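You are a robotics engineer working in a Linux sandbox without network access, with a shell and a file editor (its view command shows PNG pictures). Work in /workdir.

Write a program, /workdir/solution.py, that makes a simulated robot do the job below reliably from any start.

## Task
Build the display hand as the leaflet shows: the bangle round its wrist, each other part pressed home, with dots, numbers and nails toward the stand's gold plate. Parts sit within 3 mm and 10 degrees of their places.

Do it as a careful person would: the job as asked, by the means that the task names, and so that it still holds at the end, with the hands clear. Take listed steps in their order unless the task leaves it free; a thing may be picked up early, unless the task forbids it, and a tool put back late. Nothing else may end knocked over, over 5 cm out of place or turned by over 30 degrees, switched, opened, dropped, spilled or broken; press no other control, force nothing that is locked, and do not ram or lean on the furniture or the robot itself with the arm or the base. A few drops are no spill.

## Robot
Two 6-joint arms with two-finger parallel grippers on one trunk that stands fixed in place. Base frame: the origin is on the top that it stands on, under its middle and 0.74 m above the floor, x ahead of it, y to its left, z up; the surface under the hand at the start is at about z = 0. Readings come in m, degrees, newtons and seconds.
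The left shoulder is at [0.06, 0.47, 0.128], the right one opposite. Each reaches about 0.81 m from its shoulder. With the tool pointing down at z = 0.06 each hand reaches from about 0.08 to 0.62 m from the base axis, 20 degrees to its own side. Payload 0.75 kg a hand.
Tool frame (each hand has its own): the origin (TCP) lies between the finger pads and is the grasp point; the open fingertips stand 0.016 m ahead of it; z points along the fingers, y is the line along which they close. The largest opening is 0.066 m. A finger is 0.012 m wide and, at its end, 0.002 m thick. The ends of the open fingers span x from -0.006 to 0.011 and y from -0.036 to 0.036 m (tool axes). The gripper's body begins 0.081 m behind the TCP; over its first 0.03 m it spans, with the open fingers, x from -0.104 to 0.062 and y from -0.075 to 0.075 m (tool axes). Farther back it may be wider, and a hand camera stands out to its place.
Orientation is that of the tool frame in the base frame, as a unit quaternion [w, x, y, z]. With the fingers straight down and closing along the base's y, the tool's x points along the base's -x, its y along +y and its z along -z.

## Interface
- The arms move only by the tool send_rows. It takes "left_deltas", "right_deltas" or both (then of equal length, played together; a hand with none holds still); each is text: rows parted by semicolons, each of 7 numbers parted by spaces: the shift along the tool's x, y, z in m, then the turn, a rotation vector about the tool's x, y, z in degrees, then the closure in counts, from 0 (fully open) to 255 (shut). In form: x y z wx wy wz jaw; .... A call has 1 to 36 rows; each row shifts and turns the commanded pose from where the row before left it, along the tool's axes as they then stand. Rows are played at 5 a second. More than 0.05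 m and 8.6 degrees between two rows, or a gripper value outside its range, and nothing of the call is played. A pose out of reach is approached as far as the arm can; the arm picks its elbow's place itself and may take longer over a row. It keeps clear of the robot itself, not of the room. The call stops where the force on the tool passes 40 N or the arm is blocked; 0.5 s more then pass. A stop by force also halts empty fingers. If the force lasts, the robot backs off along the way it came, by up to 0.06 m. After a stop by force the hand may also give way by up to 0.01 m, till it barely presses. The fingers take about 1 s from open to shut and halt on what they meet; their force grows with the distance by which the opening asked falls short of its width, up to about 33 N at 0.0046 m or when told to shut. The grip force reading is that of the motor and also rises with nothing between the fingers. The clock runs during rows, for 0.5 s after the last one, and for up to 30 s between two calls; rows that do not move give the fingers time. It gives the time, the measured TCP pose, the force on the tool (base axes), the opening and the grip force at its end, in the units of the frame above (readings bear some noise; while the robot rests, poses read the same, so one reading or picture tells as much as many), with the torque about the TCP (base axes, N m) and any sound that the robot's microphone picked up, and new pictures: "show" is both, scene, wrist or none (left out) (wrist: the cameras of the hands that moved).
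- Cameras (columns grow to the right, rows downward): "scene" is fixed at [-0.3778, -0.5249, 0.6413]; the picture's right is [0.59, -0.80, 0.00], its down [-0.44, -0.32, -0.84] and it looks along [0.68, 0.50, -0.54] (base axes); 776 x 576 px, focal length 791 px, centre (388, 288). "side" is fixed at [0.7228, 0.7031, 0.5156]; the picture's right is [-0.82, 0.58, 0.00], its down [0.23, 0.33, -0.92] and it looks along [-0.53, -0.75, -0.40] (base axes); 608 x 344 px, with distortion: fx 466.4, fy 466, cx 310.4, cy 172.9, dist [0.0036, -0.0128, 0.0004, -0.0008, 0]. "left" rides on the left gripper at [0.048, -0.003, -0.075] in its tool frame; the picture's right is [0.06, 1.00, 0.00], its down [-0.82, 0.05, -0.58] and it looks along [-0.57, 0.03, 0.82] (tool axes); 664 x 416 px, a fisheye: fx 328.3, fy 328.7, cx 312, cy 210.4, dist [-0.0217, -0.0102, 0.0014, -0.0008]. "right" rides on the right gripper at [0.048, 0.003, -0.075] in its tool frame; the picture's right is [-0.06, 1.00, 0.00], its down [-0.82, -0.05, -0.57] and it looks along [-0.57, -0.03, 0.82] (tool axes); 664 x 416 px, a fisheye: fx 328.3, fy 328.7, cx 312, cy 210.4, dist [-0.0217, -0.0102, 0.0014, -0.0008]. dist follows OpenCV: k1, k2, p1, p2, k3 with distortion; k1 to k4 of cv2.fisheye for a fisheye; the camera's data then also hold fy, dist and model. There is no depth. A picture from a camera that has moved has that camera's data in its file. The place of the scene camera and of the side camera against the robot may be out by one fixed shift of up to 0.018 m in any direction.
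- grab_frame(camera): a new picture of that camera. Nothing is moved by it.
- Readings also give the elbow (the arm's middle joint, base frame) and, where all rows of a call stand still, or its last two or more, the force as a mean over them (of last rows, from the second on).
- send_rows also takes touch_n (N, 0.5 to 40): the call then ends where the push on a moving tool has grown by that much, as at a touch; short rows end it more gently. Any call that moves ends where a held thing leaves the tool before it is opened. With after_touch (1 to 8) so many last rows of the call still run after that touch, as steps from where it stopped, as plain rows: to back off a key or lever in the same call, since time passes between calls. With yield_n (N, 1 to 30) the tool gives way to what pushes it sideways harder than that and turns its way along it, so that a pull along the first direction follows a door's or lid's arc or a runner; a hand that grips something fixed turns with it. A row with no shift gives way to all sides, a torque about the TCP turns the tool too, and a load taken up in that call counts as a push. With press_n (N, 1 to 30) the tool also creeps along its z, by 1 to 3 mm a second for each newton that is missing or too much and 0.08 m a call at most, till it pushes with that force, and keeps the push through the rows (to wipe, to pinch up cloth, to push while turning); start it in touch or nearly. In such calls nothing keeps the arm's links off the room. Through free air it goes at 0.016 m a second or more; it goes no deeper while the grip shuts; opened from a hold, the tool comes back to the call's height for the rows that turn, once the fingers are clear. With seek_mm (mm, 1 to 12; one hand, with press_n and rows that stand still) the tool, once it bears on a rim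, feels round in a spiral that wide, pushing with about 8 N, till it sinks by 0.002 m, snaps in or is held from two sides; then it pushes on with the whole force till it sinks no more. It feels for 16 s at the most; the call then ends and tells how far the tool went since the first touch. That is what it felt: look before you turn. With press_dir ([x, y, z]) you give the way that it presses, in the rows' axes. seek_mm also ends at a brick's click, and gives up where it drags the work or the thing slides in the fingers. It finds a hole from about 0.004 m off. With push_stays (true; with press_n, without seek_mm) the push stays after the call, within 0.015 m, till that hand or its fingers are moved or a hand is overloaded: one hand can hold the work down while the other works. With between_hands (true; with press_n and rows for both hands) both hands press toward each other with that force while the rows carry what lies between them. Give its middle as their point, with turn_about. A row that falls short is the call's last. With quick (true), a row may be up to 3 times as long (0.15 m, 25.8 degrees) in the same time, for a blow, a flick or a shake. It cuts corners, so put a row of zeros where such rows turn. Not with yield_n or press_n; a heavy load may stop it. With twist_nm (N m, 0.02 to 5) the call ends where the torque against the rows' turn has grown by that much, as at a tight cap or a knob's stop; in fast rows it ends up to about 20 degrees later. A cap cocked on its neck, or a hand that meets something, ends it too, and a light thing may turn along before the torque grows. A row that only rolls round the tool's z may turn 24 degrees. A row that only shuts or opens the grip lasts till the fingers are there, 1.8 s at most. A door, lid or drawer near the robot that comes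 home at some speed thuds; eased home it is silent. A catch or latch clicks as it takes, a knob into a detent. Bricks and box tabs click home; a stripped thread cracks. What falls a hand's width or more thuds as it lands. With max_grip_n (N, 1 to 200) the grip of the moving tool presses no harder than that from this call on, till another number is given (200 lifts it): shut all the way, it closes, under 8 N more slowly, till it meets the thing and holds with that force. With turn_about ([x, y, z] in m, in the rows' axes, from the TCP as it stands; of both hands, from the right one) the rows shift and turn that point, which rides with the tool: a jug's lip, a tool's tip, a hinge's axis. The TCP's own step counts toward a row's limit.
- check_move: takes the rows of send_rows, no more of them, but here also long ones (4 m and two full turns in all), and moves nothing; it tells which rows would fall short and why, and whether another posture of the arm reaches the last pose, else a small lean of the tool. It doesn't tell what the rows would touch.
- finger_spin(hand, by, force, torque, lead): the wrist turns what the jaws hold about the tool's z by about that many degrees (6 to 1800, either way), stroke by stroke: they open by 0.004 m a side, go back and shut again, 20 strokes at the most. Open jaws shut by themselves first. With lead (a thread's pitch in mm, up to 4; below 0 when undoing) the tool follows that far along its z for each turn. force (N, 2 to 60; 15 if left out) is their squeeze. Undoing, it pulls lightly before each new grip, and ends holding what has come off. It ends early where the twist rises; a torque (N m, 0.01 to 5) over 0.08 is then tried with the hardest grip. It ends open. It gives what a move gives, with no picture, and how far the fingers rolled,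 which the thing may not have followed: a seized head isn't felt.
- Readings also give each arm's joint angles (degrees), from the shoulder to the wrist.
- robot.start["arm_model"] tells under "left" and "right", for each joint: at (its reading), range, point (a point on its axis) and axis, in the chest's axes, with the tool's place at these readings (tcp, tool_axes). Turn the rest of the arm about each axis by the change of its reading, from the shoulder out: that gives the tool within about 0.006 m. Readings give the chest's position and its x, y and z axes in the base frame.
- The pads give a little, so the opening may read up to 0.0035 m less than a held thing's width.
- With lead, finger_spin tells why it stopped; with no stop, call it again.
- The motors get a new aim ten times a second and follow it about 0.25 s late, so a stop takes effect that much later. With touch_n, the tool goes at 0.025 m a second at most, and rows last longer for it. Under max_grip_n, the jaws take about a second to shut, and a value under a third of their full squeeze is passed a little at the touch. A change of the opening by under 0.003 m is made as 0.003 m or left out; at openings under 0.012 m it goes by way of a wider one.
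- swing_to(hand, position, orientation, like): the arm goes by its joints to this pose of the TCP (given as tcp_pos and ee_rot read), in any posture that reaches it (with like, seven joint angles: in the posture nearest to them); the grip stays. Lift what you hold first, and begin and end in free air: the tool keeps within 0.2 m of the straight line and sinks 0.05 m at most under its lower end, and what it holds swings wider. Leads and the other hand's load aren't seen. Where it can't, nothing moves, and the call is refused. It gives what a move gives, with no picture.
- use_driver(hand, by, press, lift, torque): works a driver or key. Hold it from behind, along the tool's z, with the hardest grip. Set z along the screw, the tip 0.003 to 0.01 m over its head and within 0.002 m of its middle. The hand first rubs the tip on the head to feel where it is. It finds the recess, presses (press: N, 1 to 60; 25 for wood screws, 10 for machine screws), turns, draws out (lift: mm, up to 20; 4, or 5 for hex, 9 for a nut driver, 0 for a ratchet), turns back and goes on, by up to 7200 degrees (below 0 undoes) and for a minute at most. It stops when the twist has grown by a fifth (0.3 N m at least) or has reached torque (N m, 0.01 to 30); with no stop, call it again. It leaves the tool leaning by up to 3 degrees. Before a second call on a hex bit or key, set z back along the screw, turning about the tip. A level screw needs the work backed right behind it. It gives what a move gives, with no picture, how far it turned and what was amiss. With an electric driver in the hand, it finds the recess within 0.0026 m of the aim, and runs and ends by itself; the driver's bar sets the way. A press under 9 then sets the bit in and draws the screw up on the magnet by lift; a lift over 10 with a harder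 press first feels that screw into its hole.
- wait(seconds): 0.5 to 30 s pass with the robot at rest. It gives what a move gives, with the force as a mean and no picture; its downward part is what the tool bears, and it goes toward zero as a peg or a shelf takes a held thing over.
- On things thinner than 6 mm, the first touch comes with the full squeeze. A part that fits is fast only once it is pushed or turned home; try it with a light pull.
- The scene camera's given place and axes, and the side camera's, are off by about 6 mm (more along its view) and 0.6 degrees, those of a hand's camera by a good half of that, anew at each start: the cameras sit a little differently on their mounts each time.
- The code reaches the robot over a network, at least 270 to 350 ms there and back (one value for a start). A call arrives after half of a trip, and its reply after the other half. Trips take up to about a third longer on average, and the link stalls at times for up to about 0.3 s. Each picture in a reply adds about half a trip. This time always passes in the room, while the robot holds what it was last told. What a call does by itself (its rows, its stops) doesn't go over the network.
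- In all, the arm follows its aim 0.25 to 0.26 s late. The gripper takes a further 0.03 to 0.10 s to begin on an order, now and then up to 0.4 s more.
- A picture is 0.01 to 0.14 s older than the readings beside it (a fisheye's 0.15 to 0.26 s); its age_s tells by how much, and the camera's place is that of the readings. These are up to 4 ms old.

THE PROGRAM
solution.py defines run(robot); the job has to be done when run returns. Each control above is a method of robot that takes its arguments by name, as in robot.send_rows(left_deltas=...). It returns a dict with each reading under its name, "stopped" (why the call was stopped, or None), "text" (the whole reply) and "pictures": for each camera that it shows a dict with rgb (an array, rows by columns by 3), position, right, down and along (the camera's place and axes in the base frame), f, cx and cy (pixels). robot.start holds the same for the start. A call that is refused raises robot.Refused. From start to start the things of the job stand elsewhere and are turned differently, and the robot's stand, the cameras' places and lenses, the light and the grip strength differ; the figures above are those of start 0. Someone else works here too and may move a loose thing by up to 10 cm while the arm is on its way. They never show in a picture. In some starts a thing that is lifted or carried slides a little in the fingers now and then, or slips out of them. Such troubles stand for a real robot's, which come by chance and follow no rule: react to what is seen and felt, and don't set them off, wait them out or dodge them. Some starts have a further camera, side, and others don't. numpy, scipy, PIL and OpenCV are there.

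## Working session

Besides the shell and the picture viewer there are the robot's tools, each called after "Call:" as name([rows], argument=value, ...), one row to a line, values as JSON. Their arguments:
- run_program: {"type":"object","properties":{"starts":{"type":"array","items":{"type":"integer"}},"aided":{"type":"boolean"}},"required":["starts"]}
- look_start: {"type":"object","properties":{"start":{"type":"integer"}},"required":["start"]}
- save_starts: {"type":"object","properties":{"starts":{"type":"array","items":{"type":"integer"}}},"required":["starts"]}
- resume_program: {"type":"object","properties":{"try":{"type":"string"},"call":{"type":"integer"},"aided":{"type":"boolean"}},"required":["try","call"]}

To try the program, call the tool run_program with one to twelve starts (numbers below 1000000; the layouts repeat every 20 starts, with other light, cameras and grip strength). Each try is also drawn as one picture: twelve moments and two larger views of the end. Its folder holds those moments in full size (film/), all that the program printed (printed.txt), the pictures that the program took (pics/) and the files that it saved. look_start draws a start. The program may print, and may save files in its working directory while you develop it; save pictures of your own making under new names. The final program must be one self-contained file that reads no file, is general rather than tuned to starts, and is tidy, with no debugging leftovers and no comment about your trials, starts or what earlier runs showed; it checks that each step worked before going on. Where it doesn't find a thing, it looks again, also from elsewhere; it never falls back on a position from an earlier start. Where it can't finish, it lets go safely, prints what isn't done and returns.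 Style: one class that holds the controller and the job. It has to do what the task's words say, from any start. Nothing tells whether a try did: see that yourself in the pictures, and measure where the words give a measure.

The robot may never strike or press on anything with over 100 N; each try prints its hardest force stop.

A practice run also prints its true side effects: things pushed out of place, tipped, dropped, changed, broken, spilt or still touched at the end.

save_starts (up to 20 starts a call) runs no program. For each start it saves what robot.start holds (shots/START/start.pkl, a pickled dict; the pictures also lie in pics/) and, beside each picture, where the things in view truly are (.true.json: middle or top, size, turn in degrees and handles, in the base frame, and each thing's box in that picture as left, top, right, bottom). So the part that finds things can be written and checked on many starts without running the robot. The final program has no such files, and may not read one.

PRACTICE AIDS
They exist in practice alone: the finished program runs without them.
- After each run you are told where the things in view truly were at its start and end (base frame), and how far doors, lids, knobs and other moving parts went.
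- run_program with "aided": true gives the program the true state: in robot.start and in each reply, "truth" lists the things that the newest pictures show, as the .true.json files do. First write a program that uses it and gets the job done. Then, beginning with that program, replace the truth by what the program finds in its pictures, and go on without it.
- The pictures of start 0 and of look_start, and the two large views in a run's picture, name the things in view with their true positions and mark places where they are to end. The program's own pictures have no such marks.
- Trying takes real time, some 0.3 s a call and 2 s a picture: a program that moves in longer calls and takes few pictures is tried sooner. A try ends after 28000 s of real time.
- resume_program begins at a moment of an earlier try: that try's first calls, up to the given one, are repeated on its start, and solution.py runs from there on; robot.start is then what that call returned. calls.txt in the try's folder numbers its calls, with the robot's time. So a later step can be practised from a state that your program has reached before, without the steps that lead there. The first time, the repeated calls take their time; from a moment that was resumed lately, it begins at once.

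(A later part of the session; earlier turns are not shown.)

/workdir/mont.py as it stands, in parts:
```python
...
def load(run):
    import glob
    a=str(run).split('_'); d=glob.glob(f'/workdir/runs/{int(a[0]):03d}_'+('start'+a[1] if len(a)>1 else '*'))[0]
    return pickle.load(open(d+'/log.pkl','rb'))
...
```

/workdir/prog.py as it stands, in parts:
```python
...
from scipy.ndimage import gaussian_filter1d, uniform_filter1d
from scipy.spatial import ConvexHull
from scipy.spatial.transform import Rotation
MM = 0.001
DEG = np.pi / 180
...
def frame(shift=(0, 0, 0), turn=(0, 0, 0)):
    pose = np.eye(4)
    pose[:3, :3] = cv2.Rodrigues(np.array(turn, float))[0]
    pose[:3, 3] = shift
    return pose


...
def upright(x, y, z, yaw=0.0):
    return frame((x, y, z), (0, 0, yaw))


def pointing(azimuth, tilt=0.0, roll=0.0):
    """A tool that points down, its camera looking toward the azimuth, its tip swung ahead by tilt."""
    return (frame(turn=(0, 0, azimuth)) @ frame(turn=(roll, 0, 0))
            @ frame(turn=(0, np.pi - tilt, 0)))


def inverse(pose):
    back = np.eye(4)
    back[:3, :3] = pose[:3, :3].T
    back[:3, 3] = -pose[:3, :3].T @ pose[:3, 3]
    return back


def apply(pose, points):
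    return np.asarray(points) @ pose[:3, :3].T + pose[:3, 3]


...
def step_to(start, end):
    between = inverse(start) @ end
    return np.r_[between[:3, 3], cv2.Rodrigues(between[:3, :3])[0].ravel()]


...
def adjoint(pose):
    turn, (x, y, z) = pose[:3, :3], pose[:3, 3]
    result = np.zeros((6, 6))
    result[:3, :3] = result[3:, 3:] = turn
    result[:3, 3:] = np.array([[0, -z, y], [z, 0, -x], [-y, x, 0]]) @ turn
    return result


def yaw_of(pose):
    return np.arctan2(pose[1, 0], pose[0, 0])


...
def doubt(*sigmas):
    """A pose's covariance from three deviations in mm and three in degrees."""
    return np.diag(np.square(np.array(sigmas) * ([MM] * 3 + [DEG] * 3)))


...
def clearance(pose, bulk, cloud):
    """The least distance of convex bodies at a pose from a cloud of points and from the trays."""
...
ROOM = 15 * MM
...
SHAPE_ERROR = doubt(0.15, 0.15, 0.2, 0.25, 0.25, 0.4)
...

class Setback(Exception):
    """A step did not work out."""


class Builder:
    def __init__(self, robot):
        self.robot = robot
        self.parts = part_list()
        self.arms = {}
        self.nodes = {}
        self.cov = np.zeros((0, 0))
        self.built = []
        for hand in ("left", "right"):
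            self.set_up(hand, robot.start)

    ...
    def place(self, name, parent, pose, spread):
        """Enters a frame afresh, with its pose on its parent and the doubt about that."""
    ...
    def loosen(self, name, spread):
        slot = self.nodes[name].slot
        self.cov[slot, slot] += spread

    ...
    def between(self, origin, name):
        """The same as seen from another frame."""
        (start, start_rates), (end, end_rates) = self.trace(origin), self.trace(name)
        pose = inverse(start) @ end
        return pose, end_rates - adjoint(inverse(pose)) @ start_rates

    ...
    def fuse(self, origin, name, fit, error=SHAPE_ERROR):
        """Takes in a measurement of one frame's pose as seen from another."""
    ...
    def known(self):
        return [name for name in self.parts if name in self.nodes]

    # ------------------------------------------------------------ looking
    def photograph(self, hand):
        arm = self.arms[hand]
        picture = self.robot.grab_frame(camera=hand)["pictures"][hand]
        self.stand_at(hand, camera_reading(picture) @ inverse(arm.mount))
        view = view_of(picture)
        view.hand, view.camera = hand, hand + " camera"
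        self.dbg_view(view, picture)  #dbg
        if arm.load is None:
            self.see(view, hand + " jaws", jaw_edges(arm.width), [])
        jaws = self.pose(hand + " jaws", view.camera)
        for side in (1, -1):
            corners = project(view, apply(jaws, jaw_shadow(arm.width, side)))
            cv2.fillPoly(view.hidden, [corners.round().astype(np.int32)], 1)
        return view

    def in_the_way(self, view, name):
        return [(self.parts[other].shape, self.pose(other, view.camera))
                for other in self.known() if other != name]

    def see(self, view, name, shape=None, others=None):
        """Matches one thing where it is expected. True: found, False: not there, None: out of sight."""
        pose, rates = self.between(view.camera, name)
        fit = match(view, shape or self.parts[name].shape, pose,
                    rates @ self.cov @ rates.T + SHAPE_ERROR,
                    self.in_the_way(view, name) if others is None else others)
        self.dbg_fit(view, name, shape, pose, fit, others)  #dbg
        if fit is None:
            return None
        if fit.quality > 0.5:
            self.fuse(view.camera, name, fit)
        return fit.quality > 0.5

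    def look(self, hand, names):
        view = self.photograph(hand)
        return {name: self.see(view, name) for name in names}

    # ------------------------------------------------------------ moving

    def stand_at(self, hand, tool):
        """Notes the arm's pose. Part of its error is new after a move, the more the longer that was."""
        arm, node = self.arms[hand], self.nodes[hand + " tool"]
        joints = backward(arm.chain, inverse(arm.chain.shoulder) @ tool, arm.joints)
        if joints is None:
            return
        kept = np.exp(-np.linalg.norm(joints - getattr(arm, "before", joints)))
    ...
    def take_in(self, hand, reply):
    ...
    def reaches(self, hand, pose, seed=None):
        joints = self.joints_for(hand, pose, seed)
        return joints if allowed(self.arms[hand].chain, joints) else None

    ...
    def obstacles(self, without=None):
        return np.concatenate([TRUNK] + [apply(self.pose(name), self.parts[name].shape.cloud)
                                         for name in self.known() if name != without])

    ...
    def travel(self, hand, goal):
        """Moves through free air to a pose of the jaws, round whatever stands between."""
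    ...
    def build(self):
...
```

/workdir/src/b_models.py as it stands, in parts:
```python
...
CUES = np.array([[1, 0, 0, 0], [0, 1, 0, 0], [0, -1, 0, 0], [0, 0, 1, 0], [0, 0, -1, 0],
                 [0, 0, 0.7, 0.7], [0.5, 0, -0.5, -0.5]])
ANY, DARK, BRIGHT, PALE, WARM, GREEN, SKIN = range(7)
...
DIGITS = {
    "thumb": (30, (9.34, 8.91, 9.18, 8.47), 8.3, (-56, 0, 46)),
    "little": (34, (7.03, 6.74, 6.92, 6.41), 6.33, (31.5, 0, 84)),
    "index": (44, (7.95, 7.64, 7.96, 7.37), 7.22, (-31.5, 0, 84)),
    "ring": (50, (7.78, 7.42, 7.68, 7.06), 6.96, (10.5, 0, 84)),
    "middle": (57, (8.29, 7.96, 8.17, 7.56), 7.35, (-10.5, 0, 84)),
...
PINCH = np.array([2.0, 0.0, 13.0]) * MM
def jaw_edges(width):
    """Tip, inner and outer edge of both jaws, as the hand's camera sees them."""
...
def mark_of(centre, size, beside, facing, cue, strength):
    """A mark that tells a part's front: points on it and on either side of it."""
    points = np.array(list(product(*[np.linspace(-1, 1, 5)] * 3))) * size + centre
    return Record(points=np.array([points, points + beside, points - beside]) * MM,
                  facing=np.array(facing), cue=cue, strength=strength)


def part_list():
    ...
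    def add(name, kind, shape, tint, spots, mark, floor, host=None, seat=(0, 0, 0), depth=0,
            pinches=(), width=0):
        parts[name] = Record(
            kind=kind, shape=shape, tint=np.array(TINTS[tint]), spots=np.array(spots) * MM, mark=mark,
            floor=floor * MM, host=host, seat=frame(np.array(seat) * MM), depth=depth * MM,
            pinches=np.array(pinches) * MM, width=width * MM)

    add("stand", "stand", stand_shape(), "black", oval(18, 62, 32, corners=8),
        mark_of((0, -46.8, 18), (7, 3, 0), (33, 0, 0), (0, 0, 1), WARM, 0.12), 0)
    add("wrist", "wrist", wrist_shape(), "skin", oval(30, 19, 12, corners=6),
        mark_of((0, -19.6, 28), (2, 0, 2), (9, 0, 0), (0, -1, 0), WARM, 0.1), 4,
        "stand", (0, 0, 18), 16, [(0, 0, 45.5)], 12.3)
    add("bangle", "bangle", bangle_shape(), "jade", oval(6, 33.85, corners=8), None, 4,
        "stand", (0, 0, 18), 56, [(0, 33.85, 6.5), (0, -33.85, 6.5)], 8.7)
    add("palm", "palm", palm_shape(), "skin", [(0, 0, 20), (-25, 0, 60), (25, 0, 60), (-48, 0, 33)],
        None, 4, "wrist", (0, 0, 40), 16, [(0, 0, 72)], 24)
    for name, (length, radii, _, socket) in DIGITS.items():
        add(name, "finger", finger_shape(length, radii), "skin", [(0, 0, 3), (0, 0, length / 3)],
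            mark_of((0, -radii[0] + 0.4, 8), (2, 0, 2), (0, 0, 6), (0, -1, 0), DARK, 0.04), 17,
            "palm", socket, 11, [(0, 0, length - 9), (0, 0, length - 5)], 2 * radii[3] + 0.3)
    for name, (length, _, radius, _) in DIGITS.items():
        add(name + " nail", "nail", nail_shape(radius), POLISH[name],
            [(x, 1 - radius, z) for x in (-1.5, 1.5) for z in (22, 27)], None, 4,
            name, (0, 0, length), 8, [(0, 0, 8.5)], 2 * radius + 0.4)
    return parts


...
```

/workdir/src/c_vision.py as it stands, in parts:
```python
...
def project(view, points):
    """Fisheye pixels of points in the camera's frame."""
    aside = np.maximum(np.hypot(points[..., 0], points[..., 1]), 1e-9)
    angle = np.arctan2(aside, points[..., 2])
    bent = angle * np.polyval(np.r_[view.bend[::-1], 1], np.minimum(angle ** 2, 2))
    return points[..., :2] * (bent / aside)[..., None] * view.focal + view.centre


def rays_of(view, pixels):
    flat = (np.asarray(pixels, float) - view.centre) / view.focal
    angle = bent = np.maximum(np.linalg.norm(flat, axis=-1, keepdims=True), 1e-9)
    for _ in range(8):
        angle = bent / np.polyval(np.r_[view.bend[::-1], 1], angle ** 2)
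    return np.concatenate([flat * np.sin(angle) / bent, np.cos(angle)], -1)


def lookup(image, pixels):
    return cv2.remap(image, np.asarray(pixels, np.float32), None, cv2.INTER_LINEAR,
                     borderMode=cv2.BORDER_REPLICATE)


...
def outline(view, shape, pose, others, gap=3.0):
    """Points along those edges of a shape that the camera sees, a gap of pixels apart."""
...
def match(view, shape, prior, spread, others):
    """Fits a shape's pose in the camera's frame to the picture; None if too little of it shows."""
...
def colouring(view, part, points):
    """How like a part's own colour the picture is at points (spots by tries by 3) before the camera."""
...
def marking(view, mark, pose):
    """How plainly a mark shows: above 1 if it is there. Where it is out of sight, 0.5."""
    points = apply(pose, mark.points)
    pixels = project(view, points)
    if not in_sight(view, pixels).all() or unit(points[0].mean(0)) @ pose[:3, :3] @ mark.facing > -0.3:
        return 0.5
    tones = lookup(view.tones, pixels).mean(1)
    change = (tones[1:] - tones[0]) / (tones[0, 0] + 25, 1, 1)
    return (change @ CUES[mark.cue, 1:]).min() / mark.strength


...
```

```bash
cd /workdir && python3 - <<'E'
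p='src/a_geom.py'; s=open(p).read()
s=s.replace("from scipy.spatial import ConvexHull","from scipy.optimize import linear_sum_assignment\nfrom scipy.spatial import ConvexHull")
open(p,'w').write(s)

p='src/c_vision.py'; s=open(p).read()
s=s.replace('''    tones = lookup(view.tones, pixels).mean(1)
    change = (tones[1:] - tones[0]) / (tones[0, 0] + 25, 1, 1)
    return (change @ CUES[mark.cue, 1:]).min() / mark.strength
''','''    tones = lookup(view.tones, pixels)
    level = tones / (tones[0, :, 0].mean() + 25, 1, 1) @ CUES[mark.cue, 1:]
    return (np.median(level[1:], 1).min() - np.percentile(level[0], 20)) / mark.strength
''')
open(p,'w').write(s)
p='src/b_models.py'; s=open(p).read()
s=s.replace('''mark_of((0, -radii[0] + 0.4, 8), (2, 0, 2), (0, 0, 6), (0, -1, 0), DARK, 0.04)''','''mark_of((0, -radii[0] + 0.4, 8), (2.5, 0, 2.8), (0, 0, 6.3), (0, -1, 0), DARK, 0.07)''')
s=s.replace("WARM, 0.12)","WARM, 0.13)").replace("WARM, 0.1)","WARM, 0.13)")
open(p,'w').write(s)

p='src/e_core.py'; s=open(p).read()
s=s.replace('''class Setback(Exception):
    """A step did not work out."""


''','')
s=s.replace("Setback","RuntimeError")
s=s.replace('''        self.built = []
''','''        self.found = set()
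        self.built = []
''')
s=s.replace('''        return [name for name in self.parts if name in self.nodes]
''','''        """The parts whose places are known: those found, unless what they sit on is lost."""
        return [name for name in self.parts
                if name in self.found and ("stand" in self.found or name not in self.built)]
''')
a=s.index('    def see(self'); b=s.index('    # ------------------------------------------------------------ moving')
s=s[:a]+'''    def fitted(self, view, name, slack=0, shape=None):
        """Matches a thing where it is expected, allowing for some more doubt than the filter has."""
        pose, rates = self.between(view.camera, name)
        return match(view, shape or self.parts[name].shape, pose,
                     rates @ self.cov @ rates.T + SHAPE_ERROR + slack,
                     [] if shape else self.in_the_way(view, name))

    def slack(self, name):
        """How a thing may have shifted unnoticed: in the jaws, on its peg or on the table."""
        parent = self.nodes[name].parent
        if parent is None:
            return doubt(5, 5, 0.5, 0.5, 0.5, 5)
        if parent in self.parts:
            return doubt(3, 3, 3, 4, 4, 0) if name == "bangle" else doubt(0.3, 0.3, 4, 1, 1, 0)
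        return self.in_jaws(name, doubt(3, 0.3, 4, 3 if name == "bangle" else 1, 7, 4))

    def in_jaws(self, name, spread):
        """A doubt given along the jaws' axes at their tips, as a doubt about the held part."""
        carry = adjoint(inverse(self.nodes[name].pose) @ frame(PINCH))
        return carry @ spread @ carry.T

    def see(self, view, name):
        """True if a part shows about where it is expected, False if not, None if it is out of sight."""
        fit = self.fitted(view, name)
        if fit is not None and fit.quality < 0.8:
            other = self.fitted(view, name, self.slack(name))
            if other is not None and other.count > 35 and other.quality > max(fit.quality + 0.12, 0.58):
                self.note('  shifted', name, '%.2f -> %.2f' % (fit.quality, other.quality), step_to(self.pose(name, view.camera), other.pose) / U)  #dbg
                self.loosen(name, self.slack(name))
                fit = other
        self.dbg_fit(view, name, fit)  #dbg
        if fit is not None and fit.quality > 0.5:
            self.fuse(view.camera, name, fit)
            return True
        return None if fit is None or fit.count < 30 else False

    def look(self, hand, names):
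        view = self.photograph(hand)
        return {name: self.see(view, name) for name in names}

'''+s[b:]
s=s.replace('''        if arm.load is None:
            self.see(view, hand + " jaws", jaw_edges(arm.width), [])
''','''        fit = None if arm.load else self.fitted(view, hand + " jaws", shape=jaw_edges(arm.width))
        if fit is not None and fit.quality > 0.5:
            self.fuse(view.camera, hand + " jaws", fit)
''')
s=s.replace('''            cv2.fillPoly(view.hidden, [corners.round().astype(np.int32)], 1)
        return view
''','''            cv2.fillPoly(view.hidden, [corners.round().astype(np.int32)], 1)
        arm.view = view
        return view
''')
open(p,'w').write(s)
p='src/f_job.py'; s=open(p).read(); open(p,'w').write(s.replace("Setback","RuntimeError"))
E
cat > src/f_find.py <<'E'

    # ------------------------------------------------------------ finding

    def vantage(self, hand, point, distance, slope, azimuth):
        """Takes the camera to see a point from about that far, off the vertical and from that side."""
        arm = self.arms[hand]
        bulk, cloud = self.load_of(hand), self.obstacles(arm.load)
        mount = self.pose(hand + " camera", hand + " jaws")[:3, 3]
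        for less, turn, back in sorted(product((0, 12, 24), (0, 20, -20, 40, -40, 65, -65), (0, 40, 80)),
                                       key=lambda o: 2 * o[0] + abs(o[1]) + o[2] / 2):
            sight = pointing(azimuth + turn * DEG, (slope - less) * DEG)
            jaws = sight @ frame(turn=(0, 17 * DEG, 0))
            jaws[:3, 3] = point - (distance + back * MM) * sight[:3, 2] - jaws[:3, :3] @ mount
            if self.reaches(hand, jaws) is not None and clearance(jaws, bulk, cloud) > 2 * ROOM:
                self.travel(hand, jaws)
                view = self.photograph(hand)
                for name in self.known():
                    self.see(view, name)
                return view
        return None

    def candidates(self, view, name, centre, radius):
        """Where a part may be in a picture: each place with its fit, its front's mark and a score."""
        part, camera, options = self.parts[name], self.pose(view.camera), []
        for pose in scan(view, camera, part, rests_of(part), centre, radius, 7 if name in DIGITS else 3):
            turns = np.arange(0, 360, 10 if name in DIGITS else 180) * DEG if part.mark else [0]
            for doubts in ((3, 3, 1.5, 0.3, 0.3, 10), (1, 1, 1.5, 0.3, 0.3, 6)):
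                self.place(name, None, pose, doubt(*doubts))
                fit = self.fitted(view, name)
                if fit is None or fit.quality < 0.45:
                    break
                marks = [marking(view, part.mark, fit.pose @ upright(0, 0, 0, turn)) if part.mark else 2
                         for turn in turns]
                turn = np.angle(np.sum(np.exp(1j * np.array(turns) + 3 * (marks - np.max(marks)))))
                pose = camera @ fit.pose @ upright(0, 0, 0, turn)
                pose = upright(*pose[:2, 3], part.floor, yaw_of(pose))
            else:
                colour = colouring(view, part, apply(fit.pose, part.spots)[:, None])[0]
                options.append(Record(name=name, fit=fit, pose=camera @ fit.pose, marked=max(marks) > 1,
                                      score=fit.quality * min(1, colour + 0.3)))
        return options

    def discover(self, view, names, centre, radius):
        """Gives each part its own place among those in a picture. Returns those whose front shows."""
        taken = [self.pose(name)[:3, 3] for name in self.known() if name not in self.built]
        places, best = [], {}
        for name in names:
            for option in self.candidates(view, name, centre, radius):
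                here = option.pose[:3, 3]
                if option.score > 0.4 and all(np.linalg.norm(here - other) > 14 * MM for other in taken):
                    if all(np.linalg.norm(here - other) > 16 * MM for other in places):
                        places.append(here)
                    key = names.index(name), np.linalg.norm(places - here, axis=1).argmin()
                    best[key] = max(option, best.get(key, option), key=lambda o: o.score)
        scores = np.zeros((len(names), len(places)))
        for key, option in best.items():
            scores[key] = option.score
        self.note('  scores', [n[:3] for n in names], (scores * 100).astype(int).tolist())  #dbg
        chosen = [best[key] for key in zip(*linear_sum_assignment(-scores)) if scores[key] > 0.6]
        for option in chosen:
            floor = self.parts[option.name].floor
            self.place(option.name, None, upright(*option.pose[:2, 3], floor, yaw_of(option.pose)),
                       doubt(30, 30, 1.5, 0.3, 0.3, 10))
            self.fuse(view.camera, option.name, option.fit)
            self.found.add(option.name)
            self.dbg_fit(view, option.name, option.fit)  #dbg
        return [option.name for option in chosen if option.marked]
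E
cat > dbg.py <<'E'
from prog import *
import prog
TN={'hand stand':'stand','jade bangle':'bangle','wrist piece':'wrist','palm piece':'palm','thumb piece':'thumb','index finger piece':'index','middle finger piece':'middle','ring finger piece':'ring','little finger piece':'little','red nail tip':'thumb nail','pink nail tip':'index nail','gold nail tip':'middle nail','purple nail tip':'ring nail','teal nail tip':'little nail'}
def truth_pose(t):
    n=TN[t['name']]; off=(0,0.95,0) if n=='stand' else (11.5,0,0) if n=='palm' else (0,0.64,0) if 'nail' in n else (0,0,11) if n in DIGITS else (0,0,0)
    return upright(*t['centre'][:2],t['foot_top_z'][0],t['yaw']*DEG)@frame(np.array(off)*MM)
def overlay(v,rgb,fits,k=2):
    im=cv2.resize(rgb[:,:,::-1],None,fx=k,fy=k,interpolation=cv2.INTER_CUBIC)
    cs,_=cv2.findContours(v.hidden,cv2.RETR_LIST,cv2.CHAIN_APPROX_NONE)
    cv2.polylines(im,[c*k for c in cs],True,(0,160,160),1)
    for shape,prior,f,others in fits:
        if f is None: continue
        for pose,col in((prior,(0,0,255)),(f.pose,(255,80,0) if f.quality>0.5 else (255,0,255))):
            e=outline(v,shape,pose,others,4.)
            for u in project(v,apply(pose,e.points)) if len(e.cue) else []:
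                cv2.circle(im,tuple(np.round(((u+.5)*k-.5)*16).astype(int)),8 if k==1 else 12,col,-1,cv2.LINE_AA,4)
    return im
import pickle,time,traceback,os,sys
np.set_printoptions(precision=1,suppress=True,linewidth=200)
class Tap:
    def __init__(s,robot): s.robot=robot; s.start=robot.start; s.Refused=robot.Refused; s.log=[('start',{},robot.start)]; s.T={}; s.last=robot.start; s.grab(robot.start)
    def grab(s,r):
        for t in r.get('truth',[]):
            if t['name'] in TN: s.T[TN[t['name']]]=t
        if 'time' in r: s.last=r
    def __getattr__(s,k):
        def f(**a):
            try: r=getattr(s.robot,k)(**a)
            except s.Refused as e: s.log.append((k,a,{'refused':str(e)})); raise
            s.log.append((k,a,r)); s.grab(r); return r
        return f
class Dbg(Builder):
    def __init__(s,robot,save=True,out=sys.stdout):
        s.shot=None; s.save=save; s.out=out; super().__init__(Tap(robot))
    def note(s,*a):
        s.flush(); print('[%d %.0f]'%(len(s.robot.log)-1,s.robot.last['time']),*a,file=s.out,flush=True)
    def dbg_text(s):
        t=s.robot.last['text'].split('\n'); return [l for l in t if not l.startswith(('time','left','right','chest','stops so far'))] or ''
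    def dbg_view(s,view,picture):
        s.flush(); s.draw(); s.shot=(len(s.robot.log)-1,view,picture['rgb'],[],[])
    def dbg_fit(s,view,name,fit):
        if fit is None or s.shot is None: return
        pose=s.pose(name,view.camera); s.shot[3].append((s.parts[name].shape,pose,fit,s.in_the_way(view,name)))
        s.shot[4].append('%s %.2f/%d/%.1f'%(name[:3]+'N'*('nail' in name),fit.quality,fit.count,np.linalg.norm(step_to(pose,fit.pose)[:3])/MM))
    def flush(s):
        if s.shot and s.shot[4]: print('[%d] look'%s.shot[0],' '.join(s.shot[4]),file=s.out,flush=True); s.shot[4].clear()
    def draw(s):
        if s.shot and s.save: n,view,rgb,fits,txt=s.shot; cv2.imwrite('o%03d.jpg'%n,overlay(view,rgb,fits))
    def aid(s):
        for n in s.parts:
            if n in s.robot.T and n not in s.found: s.place(n,None,truth_pose(s.robot.T[n]),doubt(2,2,0.3,0.15,0.15,0.7)); s.found.add(n)
def dev_run(robot,cls=Dbg):
    b=cls(robot,out=open('notes.txt','w'))
    try: b.build()
    except Exception: b.flush(); traceback.print_exc(file=sys.stdout)
    finally: b.flush(); b.draw(); pickle.dump(b.robot.log,open('log.pkl','wb'))
E
sh make.sh
cat > t12.py <<'E'
import pickle,glob,sys,time; from dbg import *
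for d in sorted(glob.glob('runs/008_*'))[eval(sys.argv[1])]:
    L=pickle.load(open(d+'/log.pkl','rb'))
    class R:
        start=L[0][2]; Refused=Exception
        def grab_frame(s,camera): return s.r
    rb=R(); b=Dbg(rb,save=False); b.flush=lambda:None
    for k,a,r in L: b.robot.grab(r)
    T={n:truth_pose(t) for n,t in b.robot.T.items()}
    note=b.note
    for i,(k,a,r) in enumerate(L[1:],1):
        if k!='grab_frame': b.take_in(a.get('hand') or ('left' if 'left_deltas' in a else 'right'),r); continue
        names={5:['wrist','bangle','palm'],7:['stand'],9:['wrist','bangle','palm'],12:[],14:list(b.parts)[4:],16:list(DIGITS)}[i]
        b.note=note if i==16 else lambda *a:None
        b.found-=set(names); rb.r=r; v=b.photograph(a['camera'])
        for n in b.known(): b.see(v,n)
        cam=b.pose(v.camera); ray=cam[:3,:3]@rays_of(v,(312,100)); c=cam[:3,3]-ray*cam[2,3]/ray[2]; t=time.time()
        ok=b.discover(v,names,c,0.16 if i not in(9,16) else 0.12)
        out=[]
        for n in names:
            if n not in b.found: out.append(n+' MISSING'); continue
            e=step_to(T[n],b.pose(n))/U; 
            if i in(7,9,16) and n not in ok: out.append(n+' unmarked')
            if np.hypot(*e[:2])>(15 if i in(9,16) else 30) or abs(e[5])>8 and n!='bangle' and i in(7,9,16): out.append('%s off %.0f %.0f'%(n,np.hypot(*e[:2]),e[5]))
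        if out: print(d[-3:],i,'%.0fs'%(time.time()-t),'; '.join(out))
E
(python3 t12.py 'slice(0,5)' > v/a.txt &  python3 t12.py 'slice(5,10)' > v/b.txt; wait); cat v/a.txt v/b.txt | sed "s/\['thu.*'mid'\]//"
```

```text
100 5 3s wrist MISSING
100 14 3s little nail MISSING; index nail MISSING; ring nail MISSING
[6 35]   scores  [[82, 54, 45, 48, 0, 0, 0], [45, 0, 0, 0, 73, 46, 0], [0, 0, 0, 64, 0, 69, 76], [0, 0, 0, 75, 0, 80, 58], [0, 0, 0, 87, 0, 61, 52]]
100 16 2s middle off 1 23
101 5 3s wrist MISSING
101 9 2s wrist off 5 178
[6 34]   scores  [[62, 50, 76, 46, 49, 55, 0, 0], [0, 0, 0, 45, 0, 0, 80, 0], [0, 66, 0, 72, 0, 0, 0, 84], [0, 77, 0, 86, 0, 0, 0, 66], [0, 91, 0, 60, 0, 0, 0, 55]]
101 16 2s index off 7 -10; middle off 8 22
102 5 3s wrist MISSING
[6 34]   scores  [[80, 66, 59, 54, 49, 0, 0, 0], [47, 0, 0, 0, 0, 76, 49, 0], [45, 0, 0, 0, 71, 0, 69, 82], [0, 0, 0, 0, 77, 47, 82, 61], [0, 0, 0, 0, 94, 0, 69, 61]]
102 16 2s index off 4 -15; middle off 5 16
104 7 2s stand unmarked; stand off 9 179
[6 32]   scores  [[80, 49, 56, 55, 0, 0, 0], [0, 0, 51, 0, 75, 54, 0], [48, 58, 77, 0, 0, 70, 64], [0, 0, 61, 0, 0, 79, 77], [0, 0, 61, 0, 0, 60, 88]]
104 16 2s thumb off 7 14; middle off 7 22
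106 5 3s wrist MISSING
[6 32]   scores  [[80, 61, 63, 50, 0, 0, 0, 0], [0, 0, 0, 0, 80, 46, 0, 0], [56, 0, 0, 77, 49, 73, 84, 0], [0, 0, 0, 87, 0, 87, 71, 52], [0, 0, 0, 97, 0, 65, 67, 0]]
106 16 2s thumb off 2 9; middle off 2 20
107 5 3s wrist MISSING
[6 34]   scores  [[77, 60, 60, 51, 0, 0, 0, 0], [0, 0, 0, 0, 75, 47, 0, 0], [0, 0, 0, 0, 0, 67, 76, 84], [0, 0, 0, 0, 0, 84, 86, 75], [0, 0, 0, 0, 0, 62, 96, 75]]
107 16 2s index off 1 -13; middle off 1 18
108 5 3s wrist MISSING
[6 34]   scores  [[76, 48, 57, 0, 0], [0, 0, 46, 79, 48], [0, 63, 83, 0, 68], [0, 72, 65, 0, 82], [0, 87, 59, 0, 63]]
108 16 2s index off 4 -8; middle off 4 21
109 7 2s stand unmarked; stand off 6 -178
109 14 3s index nail MISSING
[6 31]   scores  [[80, 60, 56, 48, 0, 0, 0, 0], [0, 0, 0, 0, 82, 49, 0, 0], [45, 0, 0, 57, 0, 71, 82, 0], [0, 0, 0, 71, 0, 85, 64, 53], [0, 0, 0, 88, 0, 64, 58, 0]]
109 16 2s middle off 6 17
111 14 3s middle MISSING; thumb nail MISSING
[6 31]   scores  [[81, 64, 56, 57, 0, 0, 0, 0], [0, 0, 0, 0, 81, 49, 0, 0], [45, 0, 0, 0, 0, 69, 85, 73], [0, 0, 0, 0, 0, 86, 68, 80], [0, 0, 0, 0, 0, 65, 69, 95]]
111 16 2s index off 3 -13; middle off 3 12
117 14 4s middle MISSING; ring nail MISSING
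[6 33]   scores  [[82, 64, 60, 56, 53, 0, 0, 0], [0, 0, 0, 0, 0, 75, 48, 47], [45, 0, 0, 0, 74, 0, 81, 72], [0, 0, 0, 0, 83, 0, 72, 86], [0, 0, 0, 0, 97, 0, 77, 63]]
117 16 2s middle off 5 21
```

```bash
cd /workdir && ls && wc -l src/*.py && cat make.sh && cat src/a_geom.py
```

```text
__pycache__
ba.py
ba1.py
ba2.py
ba4.pkl
ba5.pkl
ba6.pkl
cm.py
collect.py
crop.py
dbg.py
dev.py
fake.py
fk2.py
jaw.py
kin.py
make.sh
mdl0.py
mdl1.py
mont.py
om.py
p008.pkl
pics
prog.py
prog007.py
rect.py
replay.py
runs
shots
solution.py
src
start0
t1.py
t10.py
t11.py
t12.py
t2.py
t3.py
t4.py
t5.py
t6.py
t7.py
t8.py
t9.py
unwrap.py
v
vis.py
  154 src/a_geom.py
  227 src/b_models.py
  247 src/c_vision.py
   24 src/d_misc.py
  386 src/e_core.py
   67 src/f_find.py
  150 src/f_job.py
   25 src/g_main.py
 1280 total
cd /workdir && cat src/*.py > prog.py
"""Builds the display hand: wrist, bangle and palm with the left arm, fingers and nails with the right.

The outlines of the parts and of the jaws are matched in the hand cameras' pictures. One Kalman
filter holds where every part is and how each arm's readings differ from where it truly stands.
"""
from itertools import product
from types import SimpleNamespace as Record

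import cv2
import numpy as np
from scipy.ndimage import gaussian_filter1d, uniform_filter1d
from scipy.optimize import linear_sum_assignment
from scipy.spatial import ConvexHull
from scipy.spatial.transform import Rotation

MM = 0.001
DEG = np.pi / 180


# ---------------------------------------------------------------- rigid motions

def frame(shift=(0, 0, 0), turn=(0, 0, 0)):
    pose = np.eye(4)
    pose[:3, :3] = cv2.Rodrigues(np.array(turn, float))[0]
    pose[:3, 3] = shift
    return pose


def from_axes(axes, position):
    return frame(position, Rotation.from_matrix(np.array(axes).T).as_rotvec())


def upright(x, y, z, yaw=0.0):
    return frame((x, y, z), (0, 0, yaw))


def pointing(azimuth, tilt=0.0, roll=0.0):
    """A tool that points down, its camera looking toward the azimuth, its tip swung ahead by tilt."""
    return (frame(turn=(0, 0, azimuth)) @ frame(turn=(roll, 0, 0))
            @ frame(turn=(0, np.pi - tilt, 0)))


def inverse(pose):
    back = np.eye(4)
    back[:3, :3] = pose[:3, :3].T
    back[:3, 3] = -pose[:3, :3].T @ pose[:3, 3]
    return back


def apply(pose, points):
    return np.asarray(points) @ pose[:3, :3].T + pose[:3, 3]


def moved(pose, step):
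    """The pose after a shift and a turn along its own axes."""
    return pose @ frame(step[:3], step[3:])


def step_to(start, end):
    between = inverse(start) @ end
    return np.r_[between[:3, 3], cv2.Rodrigues(between[:3, :3])[0].ravel()]


def shifted(pose, shift):
    return frame(shift) @ pose


def adjoint(pose):
    turn, (x, y, z) = pose[:3, :3], pose[:3, 3]
    result = np.zeros((6, 6))
    result[:3, :3] = result[3:, 3:] = turn
    result[:3, 3:] = np.array([[0, -z, y], [z, 0, -x], [-y, x, 0]]) @ turn
    return result


def yaw_of(pose):
    return np.arctan2(pose[1, 0], pose[0, 0])


def wrapped(angle, period=2 * np.pi):
    return (angle + period / 2) % period - period / 2


def unit(vectors):
    return vectors / np.maximum(np.linalg.norm(vectors, axis=-1, keepdims=True), 1e-12)


def doubt(*sigmas):
    """A pose's covariance from three deviations in mm and three in degrees."""
    return np.diag(np.square(np.array(sigmas) * ([MM] * 3 + [DEG] * 3)))


# ---------------------------------------------------------------- the arms

JOINTS = [0, 1, 3, 4, 5, 6]
STIFFNESS = np.array([43.0, 265.0, 227.0, 10.0, 37.0, 10.0])  # N m per radian
LAG_RISING = np.array([0.17, -0.2, 0.1, 0.27, 0.1, 0.3]) * DEG  # command less reading
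LAG_FALLING = np.array([-0.17, -1.35, -0.95, -0.27, -0.3, -0.3]) * DEG
JOINT_ERROR = np.array([1.0, 0.7, 0.7, 3.0, 2.5, 3.0]) * DEG  # of the readings
OPENING = 0.066


def chain_of(start, hand):
    """The arm's joint axes and its tool, seen from its shoulder."""
    model = start["arm_model"][hand]
    chest = from_axes(start["chest axes"], start["chest position"])
    points = apply(chest, np.array(model["point"])[JOINTS])
    shoulder = frame(points[1])
    return Record(
        shoulder=shoulder, points=points - points[1],
        axes=unit(np.array(model["axis"])[JOINTS] @ chest[:3, :3].T),
        rest=np.array(model["at"])[JOINTS] * DEG, limits=np.array(model["range"])[JOINTS] * DEG,
        tool=inverse(shoulder) @ chest @ from_axes(model["tool_axes"], model["tcp"]))


def forward(chain, joints):
    """The tool's pose from the shoulder, and its steps along its own axes for each joint."""
    link = np.eye(4)
    points, axes = [], []
    for point, axis, angle in zip(chain.points, chain.axes, joints - chain.rest):
        points.append(apply(link, point))
        axes.append(link[:3, :3] @ axis)
        hinge = frame(turn=axis * angle)
        hinge[:3, 3] = point - hinge[:3, :3] @ point
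        link = link @ hinge
    tool = link @ chain.tool
    rates = np.cross(axes, tool[:3, 3] - np.array(points))
    return tool, np.r_[(rates @ tool[:3, :3]).T, (np.array(axes) @ tool[:3, :3]).T]


def backward(chain, tool, seed=None):
    """Joint angles for a tool pose from the shoulder, elbow up; None if out of reach."""
    joints = seed
    if seed is None:
        wrist = apply(tool, (0, 0, -0.2))
        joints = np.array([-np.arctan2(wrist[1], wrist[0]), 0.2, 1.4, 0, 1.4, 0])
        joints[5] = step_to(forward(chain, joints)[0], tool)[5]
    for _ in range(14):
        pose, rates = forward(chain, joints)
        miss = step_to(pose, tool)
        if np.abs(miss).max() < 2e-5:
            return joints if seed is not None else np.r_[joints[:5], wrapped(joints[5])]
        change = np.linalg.solve(rates.T @ rates + 1e-7 * np.eye(6), rates.T @ miss)
        joints = joints + change / max(1.0, np.abs(change).max() / 0.5)
    return None


def allowed(chain, joints):
    """Away from the joints' stops, from a straight elbow and from a straight wrist."""
    return (joints is not None and joints[2] > 24 * DEG and joints[4] > 15 * DEG
            and np.all(joints > chain.limits[:, 0] + 5 * DEG)
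            and np.all(joints < chain.limits[:, 1] - 5 * DEG))
```

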